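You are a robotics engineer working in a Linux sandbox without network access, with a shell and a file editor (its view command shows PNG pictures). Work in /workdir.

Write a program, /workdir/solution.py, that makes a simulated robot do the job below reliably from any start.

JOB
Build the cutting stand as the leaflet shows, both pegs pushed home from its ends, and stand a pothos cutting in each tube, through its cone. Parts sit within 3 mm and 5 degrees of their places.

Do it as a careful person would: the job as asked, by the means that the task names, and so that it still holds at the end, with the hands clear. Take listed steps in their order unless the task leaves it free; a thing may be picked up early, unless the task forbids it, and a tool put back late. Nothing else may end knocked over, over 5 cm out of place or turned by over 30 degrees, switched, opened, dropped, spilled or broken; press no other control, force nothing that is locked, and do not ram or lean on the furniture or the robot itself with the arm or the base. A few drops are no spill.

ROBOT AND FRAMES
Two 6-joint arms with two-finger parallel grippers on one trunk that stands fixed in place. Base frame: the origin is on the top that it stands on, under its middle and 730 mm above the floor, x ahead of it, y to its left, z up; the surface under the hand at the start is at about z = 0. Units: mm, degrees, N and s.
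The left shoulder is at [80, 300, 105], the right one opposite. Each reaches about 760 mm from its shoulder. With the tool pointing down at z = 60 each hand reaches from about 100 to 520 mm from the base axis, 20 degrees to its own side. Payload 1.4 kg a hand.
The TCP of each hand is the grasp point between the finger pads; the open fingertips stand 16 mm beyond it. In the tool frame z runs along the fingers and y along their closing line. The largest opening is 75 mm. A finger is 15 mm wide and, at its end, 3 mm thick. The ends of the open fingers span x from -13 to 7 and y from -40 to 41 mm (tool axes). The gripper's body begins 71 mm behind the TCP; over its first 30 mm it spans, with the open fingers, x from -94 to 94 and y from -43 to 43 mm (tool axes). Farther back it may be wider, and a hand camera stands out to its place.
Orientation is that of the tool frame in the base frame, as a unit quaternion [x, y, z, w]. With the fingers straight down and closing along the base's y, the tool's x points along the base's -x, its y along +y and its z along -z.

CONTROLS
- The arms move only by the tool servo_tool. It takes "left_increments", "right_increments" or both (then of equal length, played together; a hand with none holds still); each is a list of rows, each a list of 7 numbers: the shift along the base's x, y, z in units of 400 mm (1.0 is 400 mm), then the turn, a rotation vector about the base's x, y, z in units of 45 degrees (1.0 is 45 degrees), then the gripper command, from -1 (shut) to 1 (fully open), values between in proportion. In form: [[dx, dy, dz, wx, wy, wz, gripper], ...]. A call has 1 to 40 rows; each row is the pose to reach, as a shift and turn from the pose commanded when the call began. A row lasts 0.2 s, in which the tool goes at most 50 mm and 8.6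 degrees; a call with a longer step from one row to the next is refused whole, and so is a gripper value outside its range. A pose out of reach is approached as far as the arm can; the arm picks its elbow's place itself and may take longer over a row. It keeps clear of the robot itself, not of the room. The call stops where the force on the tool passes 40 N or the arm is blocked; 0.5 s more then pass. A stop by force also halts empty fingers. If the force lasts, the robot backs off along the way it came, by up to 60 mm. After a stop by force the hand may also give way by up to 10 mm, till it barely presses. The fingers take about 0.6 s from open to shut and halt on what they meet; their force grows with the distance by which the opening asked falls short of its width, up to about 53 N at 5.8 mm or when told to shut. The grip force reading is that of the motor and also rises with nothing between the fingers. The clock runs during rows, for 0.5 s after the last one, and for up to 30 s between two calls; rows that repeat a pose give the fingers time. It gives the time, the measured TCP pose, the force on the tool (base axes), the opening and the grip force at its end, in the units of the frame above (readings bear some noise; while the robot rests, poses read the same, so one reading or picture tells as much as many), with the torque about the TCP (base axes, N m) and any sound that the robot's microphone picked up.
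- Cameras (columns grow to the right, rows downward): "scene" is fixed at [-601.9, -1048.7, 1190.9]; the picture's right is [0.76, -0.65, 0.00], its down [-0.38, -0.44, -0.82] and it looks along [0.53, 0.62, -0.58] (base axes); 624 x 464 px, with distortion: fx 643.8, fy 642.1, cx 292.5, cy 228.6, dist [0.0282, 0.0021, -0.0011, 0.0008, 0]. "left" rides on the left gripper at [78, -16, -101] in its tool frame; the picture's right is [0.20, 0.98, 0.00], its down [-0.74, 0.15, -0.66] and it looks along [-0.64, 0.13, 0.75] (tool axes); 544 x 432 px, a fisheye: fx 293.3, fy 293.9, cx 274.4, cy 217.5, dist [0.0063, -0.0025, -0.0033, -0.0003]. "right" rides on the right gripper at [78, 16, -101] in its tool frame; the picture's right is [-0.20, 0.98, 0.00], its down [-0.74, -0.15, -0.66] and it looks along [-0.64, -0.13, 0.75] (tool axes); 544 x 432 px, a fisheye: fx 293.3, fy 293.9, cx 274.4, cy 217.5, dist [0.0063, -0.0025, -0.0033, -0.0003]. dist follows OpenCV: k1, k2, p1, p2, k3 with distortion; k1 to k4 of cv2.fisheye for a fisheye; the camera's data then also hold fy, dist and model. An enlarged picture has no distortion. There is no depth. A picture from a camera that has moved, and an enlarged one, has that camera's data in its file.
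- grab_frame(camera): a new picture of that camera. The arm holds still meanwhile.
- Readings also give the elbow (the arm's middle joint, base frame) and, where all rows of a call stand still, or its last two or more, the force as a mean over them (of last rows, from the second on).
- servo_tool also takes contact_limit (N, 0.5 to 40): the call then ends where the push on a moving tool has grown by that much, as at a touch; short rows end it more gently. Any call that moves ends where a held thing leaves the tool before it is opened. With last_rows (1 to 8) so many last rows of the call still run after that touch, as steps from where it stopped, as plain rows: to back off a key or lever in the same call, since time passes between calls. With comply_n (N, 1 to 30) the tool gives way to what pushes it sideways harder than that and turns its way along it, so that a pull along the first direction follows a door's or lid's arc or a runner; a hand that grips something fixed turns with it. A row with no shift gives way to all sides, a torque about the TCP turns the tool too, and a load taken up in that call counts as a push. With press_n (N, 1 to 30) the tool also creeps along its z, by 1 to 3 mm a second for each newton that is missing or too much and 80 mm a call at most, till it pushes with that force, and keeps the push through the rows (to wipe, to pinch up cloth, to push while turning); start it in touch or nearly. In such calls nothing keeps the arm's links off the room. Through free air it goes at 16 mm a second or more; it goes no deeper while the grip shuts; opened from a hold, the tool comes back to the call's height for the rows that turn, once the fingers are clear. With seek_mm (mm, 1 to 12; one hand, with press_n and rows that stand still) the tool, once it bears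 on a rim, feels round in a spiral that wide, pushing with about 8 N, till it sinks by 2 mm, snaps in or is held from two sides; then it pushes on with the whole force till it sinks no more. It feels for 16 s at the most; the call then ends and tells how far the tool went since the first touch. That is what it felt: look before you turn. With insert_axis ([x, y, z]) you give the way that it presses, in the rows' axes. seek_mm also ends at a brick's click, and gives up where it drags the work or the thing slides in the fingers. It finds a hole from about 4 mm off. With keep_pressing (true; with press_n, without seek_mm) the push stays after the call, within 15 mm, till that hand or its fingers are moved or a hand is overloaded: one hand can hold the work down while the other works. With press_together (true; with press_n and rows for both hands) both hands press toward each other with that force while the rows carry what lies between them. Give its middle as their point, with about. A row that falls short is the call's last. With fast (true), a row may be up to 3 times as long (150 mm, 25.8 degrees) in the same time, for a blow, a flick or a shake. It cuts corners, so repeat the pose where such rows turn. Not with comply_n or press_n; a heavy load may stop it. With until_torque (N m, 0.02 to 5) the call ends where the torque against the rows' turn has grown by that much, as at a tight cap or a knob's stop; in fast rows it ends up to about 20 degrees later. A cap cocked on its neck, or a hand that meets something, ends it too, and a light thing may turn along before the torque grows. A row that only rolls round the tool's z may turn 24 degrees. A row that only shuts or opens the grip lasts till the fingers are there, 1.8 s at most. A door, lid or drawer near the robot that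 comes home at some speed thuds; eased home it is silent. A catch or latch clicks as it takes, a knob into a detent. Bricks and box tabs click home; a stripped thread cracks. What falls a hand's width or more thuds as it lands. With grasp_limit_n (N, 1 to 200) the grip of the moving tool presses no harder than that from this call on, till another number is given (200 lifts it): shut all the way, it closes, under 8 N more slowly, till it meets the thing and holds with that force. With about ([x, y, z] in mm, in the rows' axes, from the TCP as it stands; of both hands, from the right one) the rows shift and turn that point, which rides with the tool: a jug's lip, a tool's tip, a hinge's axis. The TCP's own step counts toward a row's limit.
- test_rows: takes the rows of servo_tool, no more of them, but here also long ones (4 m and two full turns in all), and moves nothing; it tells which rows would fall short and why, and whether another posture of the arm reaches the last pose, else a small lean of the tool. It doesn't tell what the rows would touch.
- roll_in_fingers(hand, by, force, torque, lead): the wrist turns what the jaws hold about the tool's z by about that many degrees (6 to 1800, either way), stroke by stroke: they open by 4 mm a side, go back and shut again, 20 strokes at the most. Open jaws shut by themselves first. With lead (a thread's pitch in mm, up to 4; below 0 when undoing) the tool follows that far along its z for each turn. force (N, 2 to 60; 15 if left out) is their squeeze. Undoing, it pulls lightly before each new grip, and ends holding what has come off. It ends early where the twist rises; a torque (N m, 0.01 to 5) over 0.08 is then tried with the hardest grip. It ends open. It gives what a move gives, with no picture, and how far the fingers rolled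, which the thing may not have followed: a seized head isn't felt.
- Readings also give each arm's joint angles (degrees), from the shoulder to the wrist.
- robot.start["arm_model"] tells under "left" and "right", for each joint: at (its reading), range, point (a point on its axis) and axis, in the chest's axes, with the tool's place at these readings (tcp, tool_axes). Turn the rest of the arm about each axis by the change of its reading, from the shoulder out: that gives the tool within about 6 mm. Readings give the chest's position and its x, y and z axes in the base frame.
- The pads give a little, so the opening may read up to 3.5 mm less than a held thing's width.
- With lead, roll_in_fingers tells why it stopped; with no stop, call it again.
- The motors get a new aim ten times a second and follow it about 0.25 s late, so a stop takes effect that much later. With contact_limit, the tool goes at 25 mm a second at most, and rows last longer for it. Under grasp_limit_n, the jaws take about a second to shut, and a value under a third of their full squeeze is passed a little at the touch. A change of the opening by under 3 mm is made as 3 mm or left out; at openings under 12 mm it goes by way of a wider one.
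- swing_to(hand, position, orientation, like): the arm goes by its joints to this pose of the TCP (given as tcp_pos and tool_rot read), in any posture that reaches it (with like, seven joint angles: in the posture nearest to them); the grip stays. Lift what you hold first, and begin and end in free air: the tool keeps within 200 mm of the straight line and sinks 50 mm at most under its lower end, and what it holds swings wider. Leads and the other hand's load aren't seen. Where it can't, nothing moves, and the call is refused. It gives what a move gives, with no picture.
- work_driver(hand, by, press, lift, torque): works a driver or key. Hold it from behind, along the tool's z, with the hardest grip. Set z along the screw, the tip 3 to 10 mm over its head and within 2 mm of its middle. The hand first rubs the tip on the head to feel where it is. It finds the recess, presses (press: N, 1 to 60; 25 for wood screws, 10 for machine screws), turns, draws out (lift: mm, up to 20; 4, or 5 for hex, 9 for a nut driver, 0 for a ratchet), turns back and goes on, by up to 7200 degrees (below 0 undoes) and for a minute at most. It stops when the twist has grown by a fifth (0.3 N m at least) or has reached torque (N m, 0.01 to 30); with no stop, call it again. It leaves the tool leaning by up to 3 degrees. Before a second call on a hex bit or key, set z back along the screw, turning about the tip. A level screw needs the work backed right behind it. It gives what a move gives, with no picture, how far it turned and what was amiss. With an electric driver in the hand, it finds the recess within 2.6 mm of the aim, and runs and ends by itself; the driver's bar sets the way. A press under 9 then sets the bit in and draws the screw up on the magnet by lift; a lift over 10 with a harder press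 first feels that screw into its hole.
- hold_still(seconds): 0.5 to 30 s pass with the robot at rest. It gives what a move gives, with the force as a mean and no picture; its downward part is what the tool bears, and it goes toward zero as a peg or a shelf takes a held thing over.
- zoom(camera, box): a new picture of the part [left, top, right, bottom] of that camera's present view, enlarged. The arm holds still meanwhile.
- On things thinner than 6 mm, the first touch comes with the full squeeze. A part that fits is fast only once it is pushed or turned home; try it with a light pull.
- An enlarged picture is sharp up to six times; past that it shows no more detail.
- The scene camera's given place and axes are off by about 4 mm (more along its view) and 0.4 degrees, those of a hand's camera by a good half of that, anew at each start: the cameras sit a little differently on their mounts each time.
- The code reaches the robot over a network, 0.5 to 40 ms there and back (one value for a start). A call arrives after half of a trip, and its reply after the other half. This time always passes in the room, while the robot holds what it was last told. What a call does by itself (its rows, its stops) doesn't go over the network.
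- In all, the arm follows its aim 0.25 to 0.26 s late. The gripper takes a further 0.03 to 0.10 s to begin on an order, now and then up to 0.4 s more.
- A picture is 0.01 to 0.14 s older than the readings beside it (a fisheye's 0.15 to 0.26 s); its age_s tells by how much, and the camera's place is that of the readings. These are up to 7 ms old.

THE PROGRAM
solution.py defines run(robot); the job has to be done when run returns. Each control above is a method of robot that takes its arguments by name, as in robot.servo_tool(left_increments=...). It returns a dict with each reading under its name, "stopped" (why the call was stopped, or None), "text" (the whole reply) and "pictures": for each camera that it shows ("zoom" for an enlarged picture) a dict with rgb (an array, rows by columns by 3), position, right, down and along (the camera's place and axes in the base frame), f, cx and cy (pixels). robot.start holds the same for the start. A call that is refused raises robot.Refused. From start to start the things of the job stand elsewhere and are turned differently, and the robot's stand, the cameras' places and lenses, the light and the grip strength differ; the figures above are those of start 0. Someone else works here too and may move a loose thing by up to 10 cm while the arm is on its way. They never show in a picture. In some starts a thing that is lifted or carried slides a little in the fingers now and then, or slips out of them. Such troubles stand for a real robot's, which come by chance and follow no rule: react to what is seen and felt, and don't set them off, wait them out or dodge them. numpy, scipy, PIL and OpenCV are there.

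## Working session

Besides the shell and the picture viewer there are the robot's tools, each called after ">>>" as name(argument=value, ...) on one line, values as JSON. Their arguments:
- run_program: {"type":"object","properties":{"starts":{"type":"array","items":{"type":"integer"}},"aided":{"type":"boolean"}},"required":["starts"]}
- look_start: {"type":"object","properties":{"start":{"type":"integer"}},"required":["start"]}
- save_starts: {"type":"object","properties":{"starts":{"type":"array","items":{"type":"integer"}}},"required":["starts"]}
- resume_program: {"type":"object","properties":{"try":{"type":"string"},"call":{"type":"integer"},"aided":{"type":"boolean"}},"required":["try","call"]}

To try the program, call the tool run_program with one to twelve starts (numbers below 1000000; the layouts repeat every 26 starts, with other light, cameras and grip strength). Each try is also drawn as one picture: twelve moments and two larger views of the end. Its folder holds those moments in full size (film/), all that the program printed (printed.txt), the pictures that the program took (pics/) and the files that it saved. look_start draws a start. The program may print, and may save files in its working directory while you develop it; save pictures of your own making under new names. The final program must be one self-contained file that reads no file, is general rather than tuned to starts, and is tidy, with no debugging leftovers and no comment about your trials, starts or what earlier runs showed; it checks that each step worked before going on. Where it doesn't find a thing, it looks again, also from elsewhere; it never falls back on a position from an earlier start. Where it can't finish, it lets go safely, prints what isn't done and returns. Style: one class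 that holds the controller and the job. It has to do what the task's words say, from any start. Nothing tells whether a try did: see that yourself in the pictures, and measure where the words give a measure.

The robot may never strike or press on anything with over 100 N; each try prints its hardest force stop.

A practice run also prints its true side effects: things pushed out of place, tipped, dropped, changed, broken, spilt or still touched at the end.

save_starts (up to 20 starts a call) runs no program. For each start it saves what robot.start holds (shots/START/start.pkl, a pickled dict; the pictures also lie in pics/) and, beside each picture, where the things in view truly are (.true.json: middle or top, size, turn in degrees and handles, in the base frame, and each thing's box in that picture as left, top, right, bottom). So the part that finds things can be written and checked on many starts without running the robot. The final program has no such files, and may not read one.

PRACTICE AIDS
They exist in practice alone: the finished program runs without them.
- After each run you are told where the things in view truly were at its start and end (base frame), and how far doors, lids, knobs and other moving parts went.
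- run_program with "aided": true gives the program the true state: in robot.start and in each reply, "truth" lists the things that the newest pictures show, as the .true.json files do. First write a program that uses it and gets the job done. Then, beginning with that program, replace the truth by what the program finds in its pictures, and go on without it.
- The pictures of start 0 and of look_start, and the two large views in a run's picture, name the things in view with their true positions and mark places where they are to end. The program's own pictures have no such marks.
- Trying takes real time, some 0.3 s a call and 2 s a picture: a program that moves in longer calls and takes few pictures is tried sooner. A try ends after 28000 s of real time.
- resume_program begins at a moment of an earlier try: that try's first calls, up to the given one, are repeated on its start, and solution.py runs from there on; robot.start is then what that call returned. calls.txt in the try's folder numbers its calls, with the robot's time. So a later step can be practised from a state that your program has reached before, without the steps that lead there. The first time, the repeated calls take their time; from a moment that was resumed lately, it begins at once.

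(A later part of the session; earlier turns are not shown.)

```bash
cd /workdir && ls -la && wc -l core.py && cat mk.sh
```

```text
total 168
drwxr-xr-x  8 agent agent  4096 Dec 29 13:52 .
drwxr-xr-x 22 root  root   4096 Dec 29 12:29 ..
drwxr-xr-x  2 agent agent  4096 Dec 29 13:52 __pycache__
-rw-r--r--  1 agent agent 51670 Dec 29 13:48 core.py
-rw-r--r--  1 agent agent  2134 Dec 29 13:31 dev_collect.py
-rw-r--r--  1 agent agent   934 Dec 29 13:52 dev_probe.py
-rw-r--r--  1 agent agent  5184 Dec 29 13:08 lib.py
-rwxr-xr-x  1 agent agent   184 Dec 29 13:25 mk.sh
drwxr-xr-x  2 agent agent  4096 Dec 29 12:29 pics
drwxr-xr-x 20 agent agent  4096 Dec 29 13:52 runs
drwxr-xr-x 28 agent agent  4096 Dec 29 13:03 shots
-rw-r--r--  1 agent agent 52684 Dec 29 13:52 solution.py
drwxr-xr-x  3 agent agent  4096 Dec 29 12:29 start0
drwxr-xr-x  2 agent agent  4096 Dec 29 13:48 tmp
-rw-r--r--  1 agent agent  5626 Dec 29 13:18 vis.py
1021 core.py
#!/bin/bash
cd /workdir; { echo "import os; os.environ['OMP_NUM_THREADS']=os.environ['OPENBLAS_NUM_THREADS']='1'"; cat core.py "$@"; } > solution.py; python3 -m py_compile solution.py
```

```bash
cd /workdir && sed -n 1,420p core.py
```

```text
"""Builds the cutting stand of the leaflet and stands a pothos cutting in each tube.

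Lengths are in mm, angles in degrees, poses are 4 x 4 matrices in the base frame.
"""
from types import SimpleNamespace as Record

import cv2
import numpy as np
from scipy.spatial.transform import Rotation

# ---------------------------------------------------------------- poses


def shift(x=0.0, y=0.0, z=0.0):
    x, y, z = np.broadcast_arrays(x, y, z)
    T = np.tile(np.eye(4), x.shape + (1, 1))
    T[..., 0, 3], T[..., 1, 3], T[..., 2, 3] = x, y, z
    return T


def turn(axis, angle):
    a = np.radians(angle)
    i, j = {'x': (1, 2), 'y': (2, 0), 'z': (0, 1)}[axis]
    T = np.tile(np.eye(4), np.shape(a) + (1, 1))
    T[..., i, i] = T[..., j, j] = np.cos(a)
    T[..., j, i] = np.sin(a)
    T[..., i, j] = -np.sin(a)
    return T


def flat(x, y, yaw=0.0):
    return shift(x, y) @ turn('z', yaw)


def yaw_of(T):
    return np.degrees(np.arctan2(T[..., 1, 0], T[..., 0, 0]))


def inverse(T):
    out = T.copy()
    out[..., :3, :3] = np.swapaxes(T[..., :3, :3], -1, -2)
    out[..., :3, 3:] = -out[..., :3, :3] @ T[..., :3, 3:]
    return out


def apply(T, points):
    points = np.asarray(points, float)
    if points.ndim == 1:
        return T[..., :3, :3] @ points + T[..., :3, 3]
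    return points @ np.swapaxes(T[..., :3, :3], -1, -2) + T[..., None, :3, 3]


def twist(d):
    """The pose for a shift and a rotation vector."""
    d = np.asarray(d, float)
    T = shift(d[..., 0], d[..., 1], d[..., 2])
    T[..., :3, :3] = Rotation.from_rotvec(np.radians(d[..., 3:])).as_matrix()
    return T


def untwist(T):
    return np.concatenate([T[..., :3, 3], np.degrees(Rotation.from_matrix(T[..., :3, :3]).as_rotvec())], -1)


def axes(x, y, z, origin=(0, 0, 0)):
    u, _, v = np.linalg.svd(np.array([x, y, z], float).T)
    T = shift(*origin)
    T[:3, :3] = u @ v
    return T


def norm(v):
    return np.linalg.norm(v, axis=-1)


def unit(v):
    return v / np.maximum(norm(v), 1e-9)[..., None]


def grid(*ranges):
    return np.stack(np.meshgrid(*ranges, indexing='ij'), -1).reshape(-1, len(ranges))


def span(limit, step):
    return np.arange(-int(limit / step), int(limit / step) + 1) * float(step)


# ---------------------------------------------------------------- solids


def box(centre, size, rounding=0.0):
    """A box whose upright edges may be rounded, as far as a cylinder."""
    return Record(T=shift(*centre), half=np.array(size, float) / 2, rounding=rounding)


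def drum(z0, z1, radius):
    return box((0, 0, (z0 + z1) / 2), (2 * radius, 2 * radius, z1 - z0), radius)


def rod(a, b, radius):
    a, b = np.array(a, float), np.array(b, float)
    z = unit(b - a)
    x = unit(np.cross(z, np.eye(3)[np.argmin(abs(z))]))
    return moved([drum(0, norm(b - a), radius)], axes(x, np.cross(z, x), z, a))[0]


def moved(solids, T, grow=0.0):
    return [Record(T=T @ s.T, half=s.half + grow, rounding=max(s.rounding + grow, 0) if s.rounding else 0) for s in solids]


def corners(solids):
    return np.vstack([apply(s.T, grid((-1, 1), (-1, 1), (-1, 1)) * s.half) for s in solids])


def distance(solid, points):
    p = abs((points - solid.T[:3, 3]) @ solid.T[:3, :3]) - solid.half
    x, y, z = p[:, 0] + solid.rounding, p[:, 1] + solid.rounding, p[:, 2]
    side = np.hypot(np.maximum(x, 0), np.maximum(y, 0)) + np.minimum(np.maximum(x, y), 0) - solid.rounding
    return np.hypot(np.maximum(side, 0), np.maximum(z, 0)) + np.minimum(np.maximum(side, z), 0)


def balls(solids, step, margin=0.0):
    """Spheres (x, y, z, radius) that fill solids."""
    out = []
    for s in solids:
        r = min(s.half.min(), step)
        p = grid(*[np.linspace(r - h, h - r, int(np.ceil(2 * (h - r) / (1.5 * step) - 1e-6)) + 1) for h in s.half])
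        if s.rounding > r:
            core = np.clip(p[:, :2], s.rounding - s.half[:2], s.half[:2] - s.rounding)
            p[:, :2] = core + unit(p[:, :2] - core) * np.minimum(norm(p[:, :2] - core), s.rounding - r)[:, None]
        out.append(np.c_[apply(s.T, p), np.full(len(p), r + margin)])
    return np.vstack(out)


def hidden(eye, points, solids):
    """Which of the points lie behind or in one of the solids, seen from the eye."""
    out = np.zeros(len(points), bool)
    for s in solids:
        e = (eye - s.T[:3, 3]) @ s.T[:3, :3]
        d = (points - eye) @ s.T[:3, :3] + 1e-9
        a, b = (-s.half - e) / d, (s.half - e) / d
        near, far = np.minimum(a, b).max(1), np.maximum(a, b).min(1)
        if s.rounding >= s.half[:2].max():
            dd, de = (d[:, :2] ** 2).sum(1), d[:, :2] @ e[:2]
            root = np.sqrt(np.maximum(de ** 2 - dd * (e[:2] @ e[:2] - s.rounding ** 2), 0))
            near, far = np.maximum(near, (-de - root) / dd), np.minimum(far, (root - de) / dd)
        out |= (near < far) & (near < 1) & (far > 0)
    return out


# ---------------------------------------------------------------- the arms

SIDE = {'left': 1, 'right': -1}
OTHER = {'left': 'right', 'right': 'left'}
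LOW = np.array([-148, -88, 2, -88, -88, -118.0])
HIGH = np.array([148, 118, 175, 88, 88, 118.0])
FULL_OPENING = 75.0
FINGER = np.array([(16, -8), (8, -15), (-6, -29), (-20, -44), (-32, -59), (-48, -95), (-60, -95)], float)
LINKS = [
    [drum(-105, 0, 42), box((15, 0, 0), (80, 76, 76))],
    [drum(55, 230, 36), box((-15, 0, 255), (125, 96, 130))],
    [box((-52, 0, 125), (70, 56, 190)), box((-60, 0, 245), (66, 72, 66))],
    [box((-66, 0, 74), (72, 66, 70)), box((0, 0, 30), (64, 64, 30))],
]
POLE = [drum(0, 45, 54), rod((0, 0, 40), (-8, 0, 110), 36), rod((0, 0, 90), (-130, 0, 800), 26)]

# What calibration finds for an arm: joint zeros, the camera on its mount, the foot, sag per N m, play.
ZEROS, MOUNT, FOOT, SAG, PLAY = slice(0, 6), slice(6, 12), slice(12, 18), slice(18, 22), 22
ERROR_MEAN = np.r_[np.zeros(18), 0.065, 0.1, 0.45, 1.25, 0.14]
ERROR_SPREAD = np.r_[1, 1, 1, 1.5, 1.5, 4, 2.5, 2.5, 2.5, 0.25, 0.25, 0.25, 0.7, 0.7, 0.7, 0.6, 0.6, 1e-3, 0.03, 0.08, 0.15, 0.4, 0.03]


def frames(foot, a):
    """The frames of the turret, upper arm, forearm, wrist and tool for joint angles a."""
    turret = foot @ shift(z=105) @ turn('z', a[..., 0])
    upper = turret @ shift(x=20) @ turn('y', a[..., 1])
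    fore = upper @ shift(z=264) @ turn('y', a[..., 2])
    wrist = fore @ shift(-60, 0, 245) @ turn('y', a[..., 3])
    tool = wrist @ shift(z=74) @ turn('x', a[..., 4]) @ turn('z', a[..., 5]) @ shift(44, 0, 166.3)
    return turret, upper, fore, wrist, tool


def joints_for(foot, T):
    """The joint angles for tool poses; not a number beyond reach."""
    T = inverse(foot) @ T
    w = apply(T, (-44, 0, -166.3))
    yaw = np.degrees(np.arctan2(w[..., 1], w[..., 0]))
    M = turn('z', -yaw) @ T
    pitch = np.arctan2(M[..., 0, 2], M[..., 2, 2]) % (2 * np.pi)
    out, up = norm(w[..., :2]) - 20 - 74 * np.sin(pitch), w[..., 2] - 105 - 74 * np.cos(pitch)
    fore = np.hypot(245, 60)
    cosine = (out ** 2 + up ** 2 - 264 ** 2 - fore ** 2) / (2 * 264 * fore)
    bend = np.arccos(np.where(abs(cosine) <= 1, cosine, np.nan))
    shoulder = np.arctan2(out, up) - np.arctan2(fore * np.sin(bend), 264 + fore * np.cos(bend))
    elbow = bend + np.arctan2(60, 245)
    return np.degrees(np.stack([np.radians(yaw), shoulder, elbow, pitch - shoulder - elbow,
                                -np.arcsin(np.clip(M[..., 1, 2], -1, 1)), np.arctan2(M[..., 1, 0], M[..., 1, 1])], -1))


def gravity_torques(a, payload=0.0):
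    """N m on the shoulder, the elbow and the two wrist joints."""
    _, upper, fore, wrist, tool = frames(np.eye(4), a)
    masses = [(1.24, apply(upper, (0, 0, 132))), (0.85, apply(fore, (-30, 0, 122))), (0.46, apply(wrist, (-50, 0, 64))),
              (0.55, apply(tool, (-40, 0, -90))), (payload, tool[..., :3, 3])]
    hinges = [(f[..., :3, 3], f[..., :3, 1]) for f in (upper, fore, wrist)] + [(apply(wrist, (0, 0, 74)), wrist[..., :3, 0])]
    return np.stack([sum(0.00981 * m * ((c - p)[..., 0] * axis[..., 1] - (c - p)[..., 1] * axis[..., 0]) for m, c in masses[j:])
                     for j, (p, axis) in enumerate(hinges)], -1)


def joint_errors(errors, a, payload=0.0):
    """How far the links stand from what the motors read, without the play."""
    out = np.zeros(np.shape(a)) + errors[ZEROS]
    out[..., 1:5] += errors[SAG] * gravity_torques(a, payload)
    return out


def finger_thickness(z):
    return 3 + 0.35 * (16 - z)


def hand_solids(hand, opening, camera=True):
    out = [box((-43, 0, -73), (104, 88, 26)), moved([drum(-197, -85, 30)], shift(x=-44))[0], box((-85, 0, -98), (22, 34, 26))]
    for side in (-1, 1):
        out.append(box((-43, side * (opening / 2 + 14), -60), (104, 30, 24)))
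        for (z0, _), (z1, back) in zip(FINGER[:-2], FINGER[1:-1]):
            t = finger_thickness(z1)
            out.append(box(((back + 7) / 2, side * (opening + t) / 2, (z0 + z1) / 2), (7 - back, t, z0 - z1)))
    if camera:
        out += [box((83, -17 * SIDE[hand], -107), (30, 30, 30)), rod((-20, 0, -120), (80, -16 * SIDE[hand], -108), 7)]
    return out


def hand_balls(hand, opening):
    solids = hand_solids(hand, opening)
    out = [balls(solids[:3] + solids[-2:], 16, 4), balls([solids[3], solids[9]], 13, 2)]
    for z in (16, 10, 3, -5, -14, -24, -35, -47):
        back = np.interp(-z, -FINGER[:, 0], FINGER[:, 1])
        x = np.linspace(back, 7, int((7 - back) / 14) + 2)
        y = opening / 2 + finger_thickness(z)
        out.append(grid(x, (-y, -opening / 2, opening / 2, y), (z,), (0,)))
    return np.vstack(out)


LINK_BALLS = [balls(link, 36, 9) for link in LINKS]

# ---------------------------------------------------------------- shapes
# A shape has sharp edges (points with tangents), round walls (z0, r0, z1, r1) and solids.


def line(a, b, trim=0.8):
    a, b = np.array(a, float), np.array(b, float)
    s = np.arange(trim, norm(b - a) - trim + 1e-6, 0.7)
    return np.c_[a + s[:, None] * unit(b - a), np.tile(unit(b - a), (len(s), 1))]


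def loop(points, trim=0.8):
    return np.vstack([line(a, b, trim) for a, b in zip(points, points[1:] + points[:1])])


def rectangle(x, y, z, length, width, trim=0.8):
    return loop([(x + i * length / 2, y + j * width / 2, z) for i, j in ((-1, -1), (1, -1), (1, 1), (-1, 1))], trim)


def circle(x, y, z, radius):
    t = np.linspace(0, 2 * np.pi, int(9 * radius), endpoint=False)
    return np.c_[x + radius * np.cos(t), y + radius * np.sin(t), z + 0 * t, -np.sin(t), np.cos(t), 0 * t]


def cuboid(solid, trim=1.5):
    """The twelve edges of a box."""
    out = []
    for k, along in enumerate(np.eye(3)):
        for p in grid(*[(0,) if j == k else (-1, 1) for j in range(3)]):
            out.append(line(apply(solid.T, (p - along) * solid.half), apply(solid.T, (p + along) * solid.half), trim))
    return np.vstack(out)


def shape(edges, solids, walls=(), level=None, tint=None, yaws=(0,), clear=False):
    """Level, tint and yaws tell how to find it from above: the height of its outline and its contrast to the table."""
    return Record(edges=np.vstack(edges), solids=solids, walls=walls, level=level, tint=tint, yaws=yaws, opaque=[] if clear else solids)


def upright_shape():
    body, top, foot = box((0, 0, 47), (13.7, 53.5, 59.8)), box((0, 0, 94.5), (13.7, 29.3, 36.6)), box((0, 0, 9), (13.7, 29.3, 17.6))
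    edges = np.vstack([cuboid(body), cuboid(top), cuboid(foot)])
    seam = (abs(abs(edges[:, 2] - 47) - 30) < 1.5) & (abs(edges[:, 1]) < 17) & (abs(edges[:, 5]) < 0.5)
    holes = [loop([(x, -5.6, 92.3), (x, 5.6, 92.3), (x, 5.6, 103.4), (x, -5.6, 103.4)]) for x in (-6.85, 6.85)]
    return shape([edges[~seam]] + holes, [body, top, foot], level=113, tint=WALNUT, yaws=np.arange(0, 180, 10))


def block_shape(size, tint, yaws, trim=4):
    solid = box((0, 0, size[2] / 2), size)
    return shape([cuboid(solid, trim)], [solid], level=size[2], tint=tint, yaws=yaws)


MORTISES = (-172, 172)
HOLES = (-108, -36, 36, 108)
SLOT_Y = -35
WALNUT, PINE, WHITE, GREEN = (0, 0.5, 0), (0.25, 0.6, 0), (0.6, 0, 0), (0, 0, 0.4)
CROSSWISE = np.arange(-150, -29, 3)
PEG = [box((-13.7, 0, 8.5), (18.4, 15.45, 16.3)), box((9.1, 0, 5.1), (27.2, 9.85, 8.4))]
LEAFLET = moved([box((0, 0, 150), (420, 2, 300))], turn('x', -30))
STEM = 160
LEAF = shift(0, 17, 182) @ turn('x', -40)
CUTTING_OUTLINE = np.vstack([(0, 0, 0), (0, 0, STEM), apply(LEAF, [
    (0, 0, 0), (16, 0, 4), (23, 0, 18), (18, 0, 36), (0, 0, 62), (-18, 0, 36), (-23, 0, 18), (-16, 0, 4), (0, 0, 0)])])

SHAPES = {
    'board': shape([rectangle(0, 0, 24, 399.9, 96, 5), rectangle(0, SLOT_Y, 24, 70.8, 5.7)]
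                   + [rectangle(x, 0, 24, 14.55, 30.55) for x in MORTISES] + [circle(x, 0, 24, 15.6) for x in HOLES],
                   [box((0, 0, 12), (400, 96, 24))], level=24, tint=WALNUT, yaws=np.arange(-130, -49, 1.5)),
    'rail': shape([rectangle(0, 0, 15, 399.9, 53.85, 5)]
                  + [rectangle(x, 0, 15, 14.95, 30.95) for x in MORTISES] + [circle(x, 0, 15, 15.9) for x in HOLES],
                  [box((0, 0, 7.5), (400, 54, 15))], level=15, tint=WALNUT, yaws=np.arange(-180, 0, 1.5)),
    'upright': upright_shape(),
    'peg': shape([cuboid(s, 2) for s in PEG], PEG, level=9.3, tint=PINE, yaws=np.arange(0, 360, 10)),
    'plate': block_shape((69.6, 4.5, 32), PINE, CROSSWISE, 1.5),
    'tube': shape([circle(0, 0, 105, 15.05), circle(0, 0, 105, 12.8), circle(0, 0, 4.7, 11.76)], [drum(0, 105, 15)],
                  [(8, 15, 100, 15)], level=105, clear=True),
    'cone': shape([circle(0, 0, 30, 21.95), circle(0, 0, 30, 18.9), circle(0, 0, 21.6, 22)],
                  [drum(21.6, 30, 21.9), drum(13, 21.6, 15), drum(0, 13, 11)], [(21.6, 22, 30, 21.95)], level=30, tint=WHITE),
    'cutting': shape([circle(0, 0, 0, 2.7)], [drum(0, STEM, 2.7), rod((0, 0, STEM), LEAF[:3, 3], 2.5)]
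                     + moved([box((0, 0, 22), (44, 8, 40)), box((0, 0, 50), (20, 8, 20))], LEAF), [(0, 2.7, STEM, 2.7)]),
    'rack': block_shape((210, 64, 24), PINE, CROSSWISE),
    'block': block_shape((232, 52, 46), PINE, CROSSWISE),
    'carton': block_shape((125, 60, 170), GREEN, CROSSWISE),
    'leaflet': shape([cuboid(LEAFLET[0])], LEAFLET + [box((0, 76, 1), (420, 152, 2)), box((0, 110, 65), (420, 76, 130))],
                     level=1, tint=WHITE, yaws=np.arange(-114, -65, 1.5)),
}

# ---------------------------------------------------------------- pictures

WIDE = (110, 10, 440, 290)


def camera_pose(picture):
    return axes(picture['right'], picture['down'], picture['along'], picture['position'])


def lens_pixels(lens, X):
    """Where points of a camera's frame fall in its plain picture."""
    k = lens['dist']
    if lens['model'] == 'fisheye':
        angle = np.arctan2(norm(X[..., :2]), X[..., 2])
        xy = unit(X[..., :2]) * (angle * (1 + k[0] * angle ** 2 + k[1] * angle ** 4))[..., None]
    else:
        xy = X[..., :2] / np.maximum(X[..., 2:], 1)
        xy = xy * (1 + k[0] * (xy ** 2).sum(-1, keepdims=True))
    return xy * lens['f'] + (lens['cx'], lens['cy'])


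def make_view(picture, C, blockers):
    image = cv2.GaussianBlur(picture['rgb'].astype(np.uint16) * 64, (0, 0), 0.8)
    return Record(image=image, f=picture['f'], C=C, centre=np.array([picture['cx'], picture['cy']]),
                  size=np.array(image.shape[1::-1]), blockers=blockers)


def tones(view):
    """How light, how warm and how green each pixel is."""
    r, g, b = cv2.split(cv2.log(view.image.astype(np.float32) / 64 + 10))
    return cv2.merge([(r + g + b) / 3, r - b, g - np.maximum(r, b)])


def pixels(view, X):
    return X[..., :2] / np.maximum(X[..., 2:], 1e-2) * view.f + view.centre


def sample(image, uv):
    u = uv.reshape(len(uv), -1, 2).astype(np.float32)
    out = cv2.remap(image, u, None, cv2.INTER_LINEAR, borderMode=cv2.BORDER_REPLICATE)
    return out.reshape(uv.shape[:-1] + image.shape[2:])


def outline(form, eye):
    """A shape's edges with the sides of its round walls, for an eye in the shape's frame."""
    out = [form.edges]
    for z0, r0, z1, r1 in form.walls:
        cosine = (r0 + (r1 - r0) * (eye[2] - z0) / (z1 - z0)) / max(norm(eye[:2]), 1e-6)
        if abs(cosine) < 0.95:
            for a in np.arctan2(eye[1], eye[0]) + np.arccos(cosine) * np.array([-1, 1]):
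                out.append(line((r0 * np.cos(a), r0 * np.sin(a), z0), (r1 * np.cos(a), r1 * np.sin(a), z1)))
    return np.vstack(out)


def visible_edges(view, form, T, blockers=(), gap=5):
    """Points on the visible edges, their pixels and normals, and how a move of the shape shifts them."""
    M = inverse(view.C) @ T
    edges = outline(form, inverse(M)[:3, 3])
    X = apply(M, edges[:, :3])
    uv = pixels(view, X)
    tangent = pixels(view, X + 0.1 * edges[:, 3:] @ M[:3, :3].T) - uv
    inside = (X[:, 2] > 15) & (uv > 4).all(1) & (uv < view.size - 5).all(1)
    count = np.floor(np.cumsum(7 * norm(tangent) * inside) / gap)
    i = np.flatnonzero(inside & (np.diff(count, prepend=-1) > 0))
    i = i[~hidden(view.C[:3, 3], apply(T, edges[i, :3]), moved(form.opaque, T, -0.2) + list(blockers) + view.blockers)]
    points, X, normal = edges[i, :3], X[i], unit(tangent[i])[:, ::-1] * (1, -1)
    slope = view.f / X[:, 2:] * np.c_[normal, -(normal * X[:, :2]).sum(1) / X[:, 2]] @ M[:3, :3]
    return points, uv[i], normal, np.c_[slope, np.radians(np.cross(points, slope))]


def nearest_edges(view, uv, normal, reach):
    """How far along each normal the picture has an edge, and how clear it is."""
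    steps = np.arange(-reach - 2, reach + 3)
    along = normal[:, ::-1] * (1, -1)
    colour = sample(view.image, uv[:, None, None] + steps[:, None, None] * normal[:, None, None]
                    + np.array([-2, 0, 2])[:, None] * along[:, None, None]).mean(2) / 64
    slope = (colour[:, 2:] - colour[:, :-2]) / 2
    strength = np.sqrt(slope.mean(2) ** 2 + 2 * (slope[..., 0] - slope[..., 2]) ** 2) / (colour.mean((1, 2))[:, None] + 12)
    a, b, c = strength[:, :-2], strength[:, 1:-1], strength[:, 2:]
    steps = steps[2:-2]
    merit = np.where((b >= a) & (b > c) & (b > 0.012), np.minimum(b, 0.06) ** 0.5 * np.exp(-(steps / (0.8 * reach)) ** 2), 0)
    best = np.arange(len(uv)), merit.argmax(1)
    a, b, c = a[best], b[best], c[best]
    return steps[best[1]] + 0.5 * (a - c) / np.minimum(a - 2 * b + c, -1e-9), np.where(merit[best] > 0, np.minimum(b / 0.03, 1), 0)


def fit(views, form, T, spread, blockers=(), reaches=(9, 6, 4, 3, 2, 2)):
    """Moves a shape until its edges lie on those of the pictures; spread holds it near its first pose."""
    first, prior = T, np.diag(1 / np.array(spread, float) ** 2)
    result = Record(T=T, share=0.0, count=0, information=np.zeros((6, 6)))
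```

```bash
cd /workdir && sed -n 420,720p core.py
```

```text
    result = Record(T=T, share=0.0, count=0, information=np.zeros((6, 6)))
    for reach in reaches:
        rows = []
        for view in views:
            _, uv, normal, J = visible_edges(view, form, T, blockers)
            if len(uv):
                rows.append(np.c_[J, np.transpose(nearest_edges(view, uv, normal, reach))])
        if not rows:
            return result
        rows = np.vstack(rows)
        J, offset, clear = rows[:, :6], rows[:, 6], rows[:, 7]
        strayed, step = untwist(inverse(first) @ T), np.zeros(6)
        for scale in (0.6, 0.36, 0.24, 0.18):
            weight = clear / (1 + ((offset - J @ step) / max(scale * reach, 0.4)) ** 2) ** 2
            information = J.T @ (J * weight[:, None])
            step = np.linalg.solve(information + prior, J.T @ (weight * offset) - prior @ strayed)
        T = T @ twist(step)
    good = (abs(offset - J @ step) < 1) & (clear > 0)
    return Record(T=T, share=good.mean(), count=int(good.sum()), information=information)


def edge_maps(view, tolerance):
    """For each of eight directions, how well an edge of that direction shows near each pixel."""
    light, warmth, _ = cv2.split(cv2.GaussianBlur(tones(view), (0, 0), 0.7))
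    channels = [light, 2 * warmth]
    slopes = [(cv2.Sobel(c, -1, 1, 0) / 8, cv2.Sobel(c, -1, 0, 1) / 8) for c in channels]
    size = 2 * int(tolerance / 2) + 1
    maps = []
    for a in np.arange(8) * np.pi / 8:
        c, s = float(np.cos(a)), float(np.sin(a))
        m = cv2.magnitude(*[x * c + y * s for x, y in slopes]) - 1.5 * cv2.magnitude(*[y * c - x * s for x, y in slopes])
        m = cv2.GaussianBlur(cv2.dilate(np.clip((m - 0.005) / 0.03, 0, 1), np.ones((size, size))), (0, 0), tolerance / 2)
        maps.append(m - 0.7 * cv2.blur(m, (8 * size + 1, 8 * size + 1)))
    return np.array(maps)


def match(view, form, T, poses, tolerance, blockers=()):
    """How well the edges of a shape, as seen at T, suit the picture at each of the poses."""
    points, _, normal, _ = visible_edges(view, form, T, blockers)
    if not len(points):
        return np.zeros(len(poses))
    pick = slice(None, None, len(points) // 120 + 1)
    direction = np.round(np.arctan2(normal[pick, 1], normal[pick, 0]) / np.pi * 8).astype(int) % 8
    uv = np.round(pixels(view, apply(inverse(view.C) @ poses, points[pick]))).astype(int)
    inside = (uv >= 0).all(2) & (uv < view.size).all(2)
    uv = np.clip(uv, 0, view.size - 1)
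    return (edge_maps(view, tolerance)[direction, uv[..., 1], uv[..., 0]] * inside).mean(1)


def best_fit(views, form, poses, scores, spread, blockers=(), tries=3):
    """Fits a shape from the best few of the poses that differ from each other."""
    results, scores = [], scores.copy()
    marks = apply(poses, corners(form.solids)[::3])
    for _ in range(tries):
        i = scores.argmax()
        results.append(fit(views, form, poses[i], spread, blockers))
        if results[-1].share > 0.85:
            break
        scores[norm(marks - marks[i]).max(1) < 4] = -9
    return max(results, key=lambda r: r.share)


# ---------------------------------------------------------------- maps
# A map shows a level plane from above, put together from many views; rows run along x, columns along y.

TABLE = (np.array([0, -860]), np.array([760, 860]))
CELL = 2.0


def onto_plane(view, image, z, region):
    scale = image.shape[1] / view.size[0]
    centre = (view.centre + 0.5) * scale - 0.5
    M = inverse(view.C) @ shift(*region[0], z)
    H = np.array([[view.f * scale, 0, centre[0]], [0, view.f * scale, centre[1]], [0, 0, 1]]) @ (M[:3, [1, 0, 3]] * (CELL, CELL, 1))
    size = ((region[1] - region[0]) / CELL).astype(int)
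    return cv2.warpPerspective(image, H, (size[1], size[0]), flags=cv2.INTER_LINEAR | cv2.WARP_INVERSE_MAP)


def trust(view, z, blockers):
    """A small picture of how well each part of a view shows the plane."""
    rows, columns = view.size[::-1] // 8
    uv = (grid(np.arange(rows), np.arange(columns))[:, ::-1] + 0.5) * view.size[0] / columns
    eye, rays = view.C[:3, 3], unit(np.c_[(uv - view.centre) / view.f, np.ones(len(uv))] @ view.C[:3, :3].T)
    steep = np.maximum(-rays[:, 2], 1e-3)
    length = (eye[2] - z) / steep
    weight = steep / (1 + (length / view.f / 1.2) ** 3) * (steep > 0.2) * ~hidden(eye, eye + rays * length[:, None], view.blockers + blockers)
    return cv2.erode(weight.reshape(rows, columns).astype(np.float32), np.ones((3, 3)), borderType=cv2.BORDER_CONSTANT, borderValue=0)


def overhead(views, z, region, blockers):
    """The mean tones on a plane, its edges as vectors of twice their angle, and how well it was seen."""
    total, weights = 0, 1e-4
    for view in views:
        weight = onto_plane(view, trust(view, z, blockers), z, region)
        tone = onto_plane(view, tones(view), z, region)
        gx, gy = (cv2.Sobel(tone[..., :2], -1, *order) / 8 for order in ((0, 1), (1, 0)))
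        xx, yy, xy = (product[..., 0] + product[..., 1] for product in (gx * gx, gy * gy, gx * gy))
        power = xx + yy + 0.025 ** 2
        total = total + weight[..., None] * cv2.merge([*cv2.split(tone), (xx - yy) / power, 2 * xy / power])
        weights = weights + weight
    total /= weights[..., None]
    total[weights < 2e-3, :3] = np.median(total[weights >= 2e-3, :3], 0) if (weights >= 2e-3).any() else 0
    return total


def spot(views, form, region, count, blockers, base=0.0):
    """The likeliest poses of a shape that stands at the height base, each with its score."""
    chart = overhead(views, base + form.level, region, blockers)
    reach = norm(corners(form.solids)[:, :2]).max()
    step = CELL * (2 if reach > 60 else 1)
    chart = cv2.resize(chart, None, fx=CELL / step, fy=CELL / step, interpolation=cv2.INTER_AREA)
    offsets = span(reach + 14, step)
    cells = grid(offsets, offsets, (form.level - 0.5,))
    rim = form.edges[(abs(form.edges[:, 2] - form.level) < 1.5) & (abs(form.edges[:, 5]) < 0.1)]
    scores, yaws = np.zeros(chart.shape[:2], np.float32), np.zeros(chart.shape[:2])
    for yaw in form.yaws:
        index = np.round((apply(turn('z', yaw), rim[:, :3])[:, :2] - offsets[0]) / step).astype(int)
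        kernel = np.zeros((len(offsets),) * 2, complex)
        np.add.at(kernel, tuple(index.T), -np.exp(2j * np.radians(yaw)) * (rim[:, 3] + 1j * rim[:, 4]) ** 2 / len(rim))
        score = cv2.filter2D(chart[..., 3], -1, kernel.real) + cv2.filter2D(chart[..., 4], -1, kernel.imag)
        if form.tint:
            depth = np.min([distance(s, cells) for s in moved(form.solids, turn('z', yaw))], 0).reshape(kernel.shape)
            inner, outer = depth < 0, (depth > 3) & (depth < 14)
            contrast = cv2.filter2D(chart[..., :3] @ np.float32(form.tint), -1, inner / inner.sum() - outer / outer.sum())
            score = (score + 0.1) * np.clip(contrast / np.dot(form.tint, form.tint), 0, 1.2)
        yaws[score > scores] = yaw
        scores = np.maximum(scores, score)
    places = grid(*[np.arange(n) for n in scores.shape]) * step + region[0] + (step - CELL) / 2
    scores, found = scores.ravel(), []
    for _ in range(count):
        i = scores.argmax()
        found.append((flat(*places[i], yaws.flat[i]) @ shift(z=base), scores[i]))
        scores[norm(places - places[i]) < min(1.5 * reach, 50)] = 0
    return found


# ---------------------------------------------------------------- cuttings

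# Marks on a cutting that look green, with their weights; those below zero lie just beside it.
CUTTING_MARKS = np.vstack([
    grid((0,), (0,), np.linspace(2, STEM, 16), (1,)), [(0, 8, 171, 1), (0, 0, -5, -1), (0, 0, -10, -0.5), (0, -3, 174, -0.5)],
    np.c_[apply(LEAF, grid((-14, 0, 14), (0,), (8, 17, 26, 35))), np.full(12, 0.5)],
    np.c_[apply(LEAF, [(0, 0, 52)]), 1]])


def green_maps(views, blockers, z=5):
    """For each view, how green its pixels are and whether they tell anything."""
    out = []
    for view in views:
        known = cv2.resize(np.sign(trust(view, z, blockers)), tuple(view.size))
        out.append(cv2.merge([np.clip(10 * tones(view)[..., 2] - 0.4, 0, 1) * known, known]))
    return out


def greenness(views, maps, poses):
    """How well a cutting at each of the poses suits the views."""
    points, total = apply(poses, CUTTING_MARKS[:, :3]), np.full((len(poses), len(CUTTING_MARKS), 2), (0.1, 0.3))
    for view, chart in zip(views, maps):
        uv = pixels(view, apply(inverse(view.C), points))
        total += cv2.remap(chart, uv.astype(np.float32), None, cv2.INTER_LINEAR)
    return total[..., 0] / total[..., 1] @ CUTTING_MARKS[:, 3] / CUTTING_MARKS[:, 3].clip(0).sum()


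def fit_cutting(views, maps, T, doubt, rng, lying=True):
    """Moves a cutting, from within about doubt mm, to where it suits the views best."""
    middle = shift(z=STEM / 2)
    mean, spread = np.zeros(6), np.diag(np.array([1, 1, 1, 0.6, 0.6, 3]) * doubt) ** 2
    for blur in (doubt, doubt / 2, 1.0):
        soft = [cv2.GaussianBlur(m, (0, 0), blur * v.f / norm(v.C[:3, 3] - T[:3, 3])) for v, m in zip(views, maps)]
        for _ in range(7):
            steps = rng.multivariate_normal(mean, spread, 300)
            poses = T @ middle @ twist(steps) @ inverse(middle)
            lowest = apply(poses, CUTTING_OUTLINE)[..., 2].min(1)
            scores = greenness(views, soft, poses) + lying * (0.01 * lowest.clip(max=0) - 0.001 * lowest.clip(0, 25))
            best = steps[np.argsort(scores)[-30:]]
            mean, spread = best.mean(0), 0.4 * spread + 0.8 * np.cov(best.T)
    T = T @ middle @ twist(mean) @ inverse(middle)
    return T, greenness(views, [cv2.dilate(m, np.ones((3, 3))) for m in maps], T[None])[0]


def stem_guesses(view, chart):
    """Poses for a cutting along each thin green line of a view."""
    size = int(11 * view.f / (1.3 * view.C[2, 3])) | 1
    mask = (chart[..., 0] > 0.5).astype(np.uint8)
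    leaves = cv2.dilate(cv2.morphologyEx(mask, cv2.MORPH_OPEN, np.ones((size, size))), np.ones((size, size)))
    lines = cv2.HoughLinesP(mask & ~leaves, 1, np.pi / 360, 4 * size, minLineLength=5 * size, maxLineGap=2 * size)
    kept, heights = [], grid((3, 12, 25, 45, 70, 100), (3, 12, 24, 40))
    for ends in sorted([] if lines is None else lines.reshape(-1, 2, 2), key=lambda e: -norm(e[1] - e[0])):
        if all(abs(np.linalg.det([unit(k[1] - k[0]), ends.mean(0) - k[0]])) > size for k in kept):
            kept.append(ends)
    out = []
    for ends in kept + [k[::-1] for k in kept]:
        rays = np.c_[(ends - view.centre) / view.f, (1, 1)] @ view.C[:3, :3].T
        points = view.C[:3, 3] + rays * ((heights - view.C[2, 3]) / rays[:, 2])[..., None]
        way = unit(points[:, 1] - points[:, 0])
        along = turn('z', np.degrees(np.arctan2(way[:, 1], way[:, 0]))) @ turn('y', np.degrees(np.arccos(way[:, 2])))
        out.append(((shift(*points[:, 0].T) @ along)[:, None] @ turn('z', np.arange(0, 360, 30))).reshape(-1, 4, 4))
    return out


def spot_cuttings(views, region, count, blockers, rng):
    """The likeliest poses of lying cuttings, each with its score."""
    maps = green_maps(views, blockers)
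    soft = [cv2.GaussianBlur(cv2.dilate(m, np.ones((3, 3))), (0, 0), 2) for m in maps]
    guesses = [poses[greenness(views, soft, poses).argmax()] for v, m in zip(views, maps) for poses in stem_guesses(v, m)]
    guesses = np.array([T for T in guesses if ((T[:2, 3] > region[0] - 80) & (T[:2, 3] < region[1] + 80)).all()])
    found = []
    for _ in range(count if len(guesses) else 0):
        order = np.argsort(-greenness(views, soft, guesses))[:2]
        found.append(max((fit_cutting(views, maps, guesses[i], 4, rng) for i in order), key=lambda result: result[1]))
        for view, *charts in zip(views, maps, soft):
            erase_cutting(view, charts, found[-1][0])
    return found


def erase_cutting(view, charts, T):
    """Takes the green of a cutting that is accounted for out of a view's maps."""
    X = apply(inverse(view.C) @ T, CUTTING_OUTLINE)
    if (X[:, 2] > 30).all():
        uv, mask = pixels(view, X).astype(np.int32), np.zeros(view.size[::-1], np.uint8)
        cv2.fillPoly(mask, [uv[2:]], 1)
        cv2.polylines(mask, [uv], False, 1, int(11 * view.f / X[:, 2].mean()) + 1)
        for chart in charts:
            chart[..., 0] *= 1 - mask


#CLASS
class Unfinished(Exception):
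    pass


class Builder:
    def __init__(self, robot):
        self.robot = robot
        self.reply = robot.start
        self.rng = np.random.default_rng(0)
        self.lenses = robot.start['pictures']
        self.arms = {}
        for hand, side in SIDE.items():
            arm = self.arms[hand] = Record(
                nominal=shift(60, 300 * side), errors=ERROR_MEAN.copy(), friction=np.array([0.6, 0.9, 1.0, 0.8, 0.8, 0.4]),
                spring=np.zeros(6), play=0.0, opening=FULL_OPENING, asked=FULL_OPENING, held=None, grip=None, read=None)
            arm.foot = arm.nominal
            arm.read = self.read_joints(hand)
            arm.mount = inverse(frames(arm.nominal, arm.read)[-1]) @ camera_pose(self.lenses[hand])
        self.scene_pose = camera_pose(self.lenses['scene'])
        self.things = []
        self.unknown = [box((400, 0, 55), (1200, 2400, 110)),
                        moved([box((150, 0, 150), (300, 2400, 300))], shift(x=425) @ turn('y', 30))[0]]
        self.room = POLE + [box((925, 0, 400), (400, 3000, 800))]

    # ------------------------------------------------------------ where the arms are

    def read_joints(self, hand):
        """The motors' angles, sharpened by the finer reading of the TCP."""
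        q, side, foot = self.reply[hand + '_joint angles'], -SIDE[hand], self.arms[hand].nominal
        a = np.array([side * q[0], q[1], q[3], q[4], side * (q[5] - 90), side * q[6]])
        places = frames(foot, a + 0.01 * np.eye(7, 6, -1))[-1][:, :3, 3]
        J = (places[1:] - places[0]).T / 0.01
        return a + np.linalg.solve(J.T @ J + 2 * np.eye(6), J.T @ (self.reply[hand + '_tcp_pos'] - places[0]))

    def joints(self, hand):
        """The true angles of the links."""
        arm = self.arms[hand]
        return arm.read + joint_errors(arm.errors, arm.read, self.payload(hand)) + np.eye(6)[0] * arm.play * arm.errors[PLAY]

    def payload(self, hand):
        held = self.arms[hand].held
        return 0.2 if held and held.kind == 'rail' else 0.0

    def tool(self, hand, a=None):
        return frames(self.arms[hand].foot, self.joints(hand) if a is None else a)[-1]

    def camera(self, hand, a=None):
        arm = self.arms[hand]
        return self.tool(hand, a) @ arm.mount @ twist(arm.errors[MOUNT])

    def solve(self, hand, T):
        return joints_for(self.arms[hand].foot, T)

    def slack(self, hand, a):
        """Degrees left to the nearest joint limit or to the stretched arm; negative beyond reach."""
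        a = a - self.arms[hand].errors[ZEROS]
        return np.nan_to_num(np.minimum(np.minimum(a - LOW, HIGH - a).min(-1), (a[..., 2] - 22) / 2), nan=-99)

    def arm_solids(self, hand, camera=True):
        links = frames(self.arms[hand].foot, self.joints(hand))
        bodies = LINKS + [hand_solids(hand, self.arms[hand].opening, camera)]
        return [s for body, T in zip(bodies, links) for s in moved(body, T)]

    # ------------------------------------------------------------ keeping clear

    def solids_of(self, thing):
        holder = [h for h in SIDE if self.arms[h].held is thing]
        return moved(SHAPES[thing.kind].solids, self.tool(holder[0]) @ self.arms[holder[0]].grip if holder else thing.T)

    def obstacles(self, hand, without=(), other_arm=True):
        out = self.room + self.unknown
        for thing in self.things:
            if thing is not self.arms[hand].held and not any(thing is t for t in without):
                out = out + self.solids_of(thing)
```

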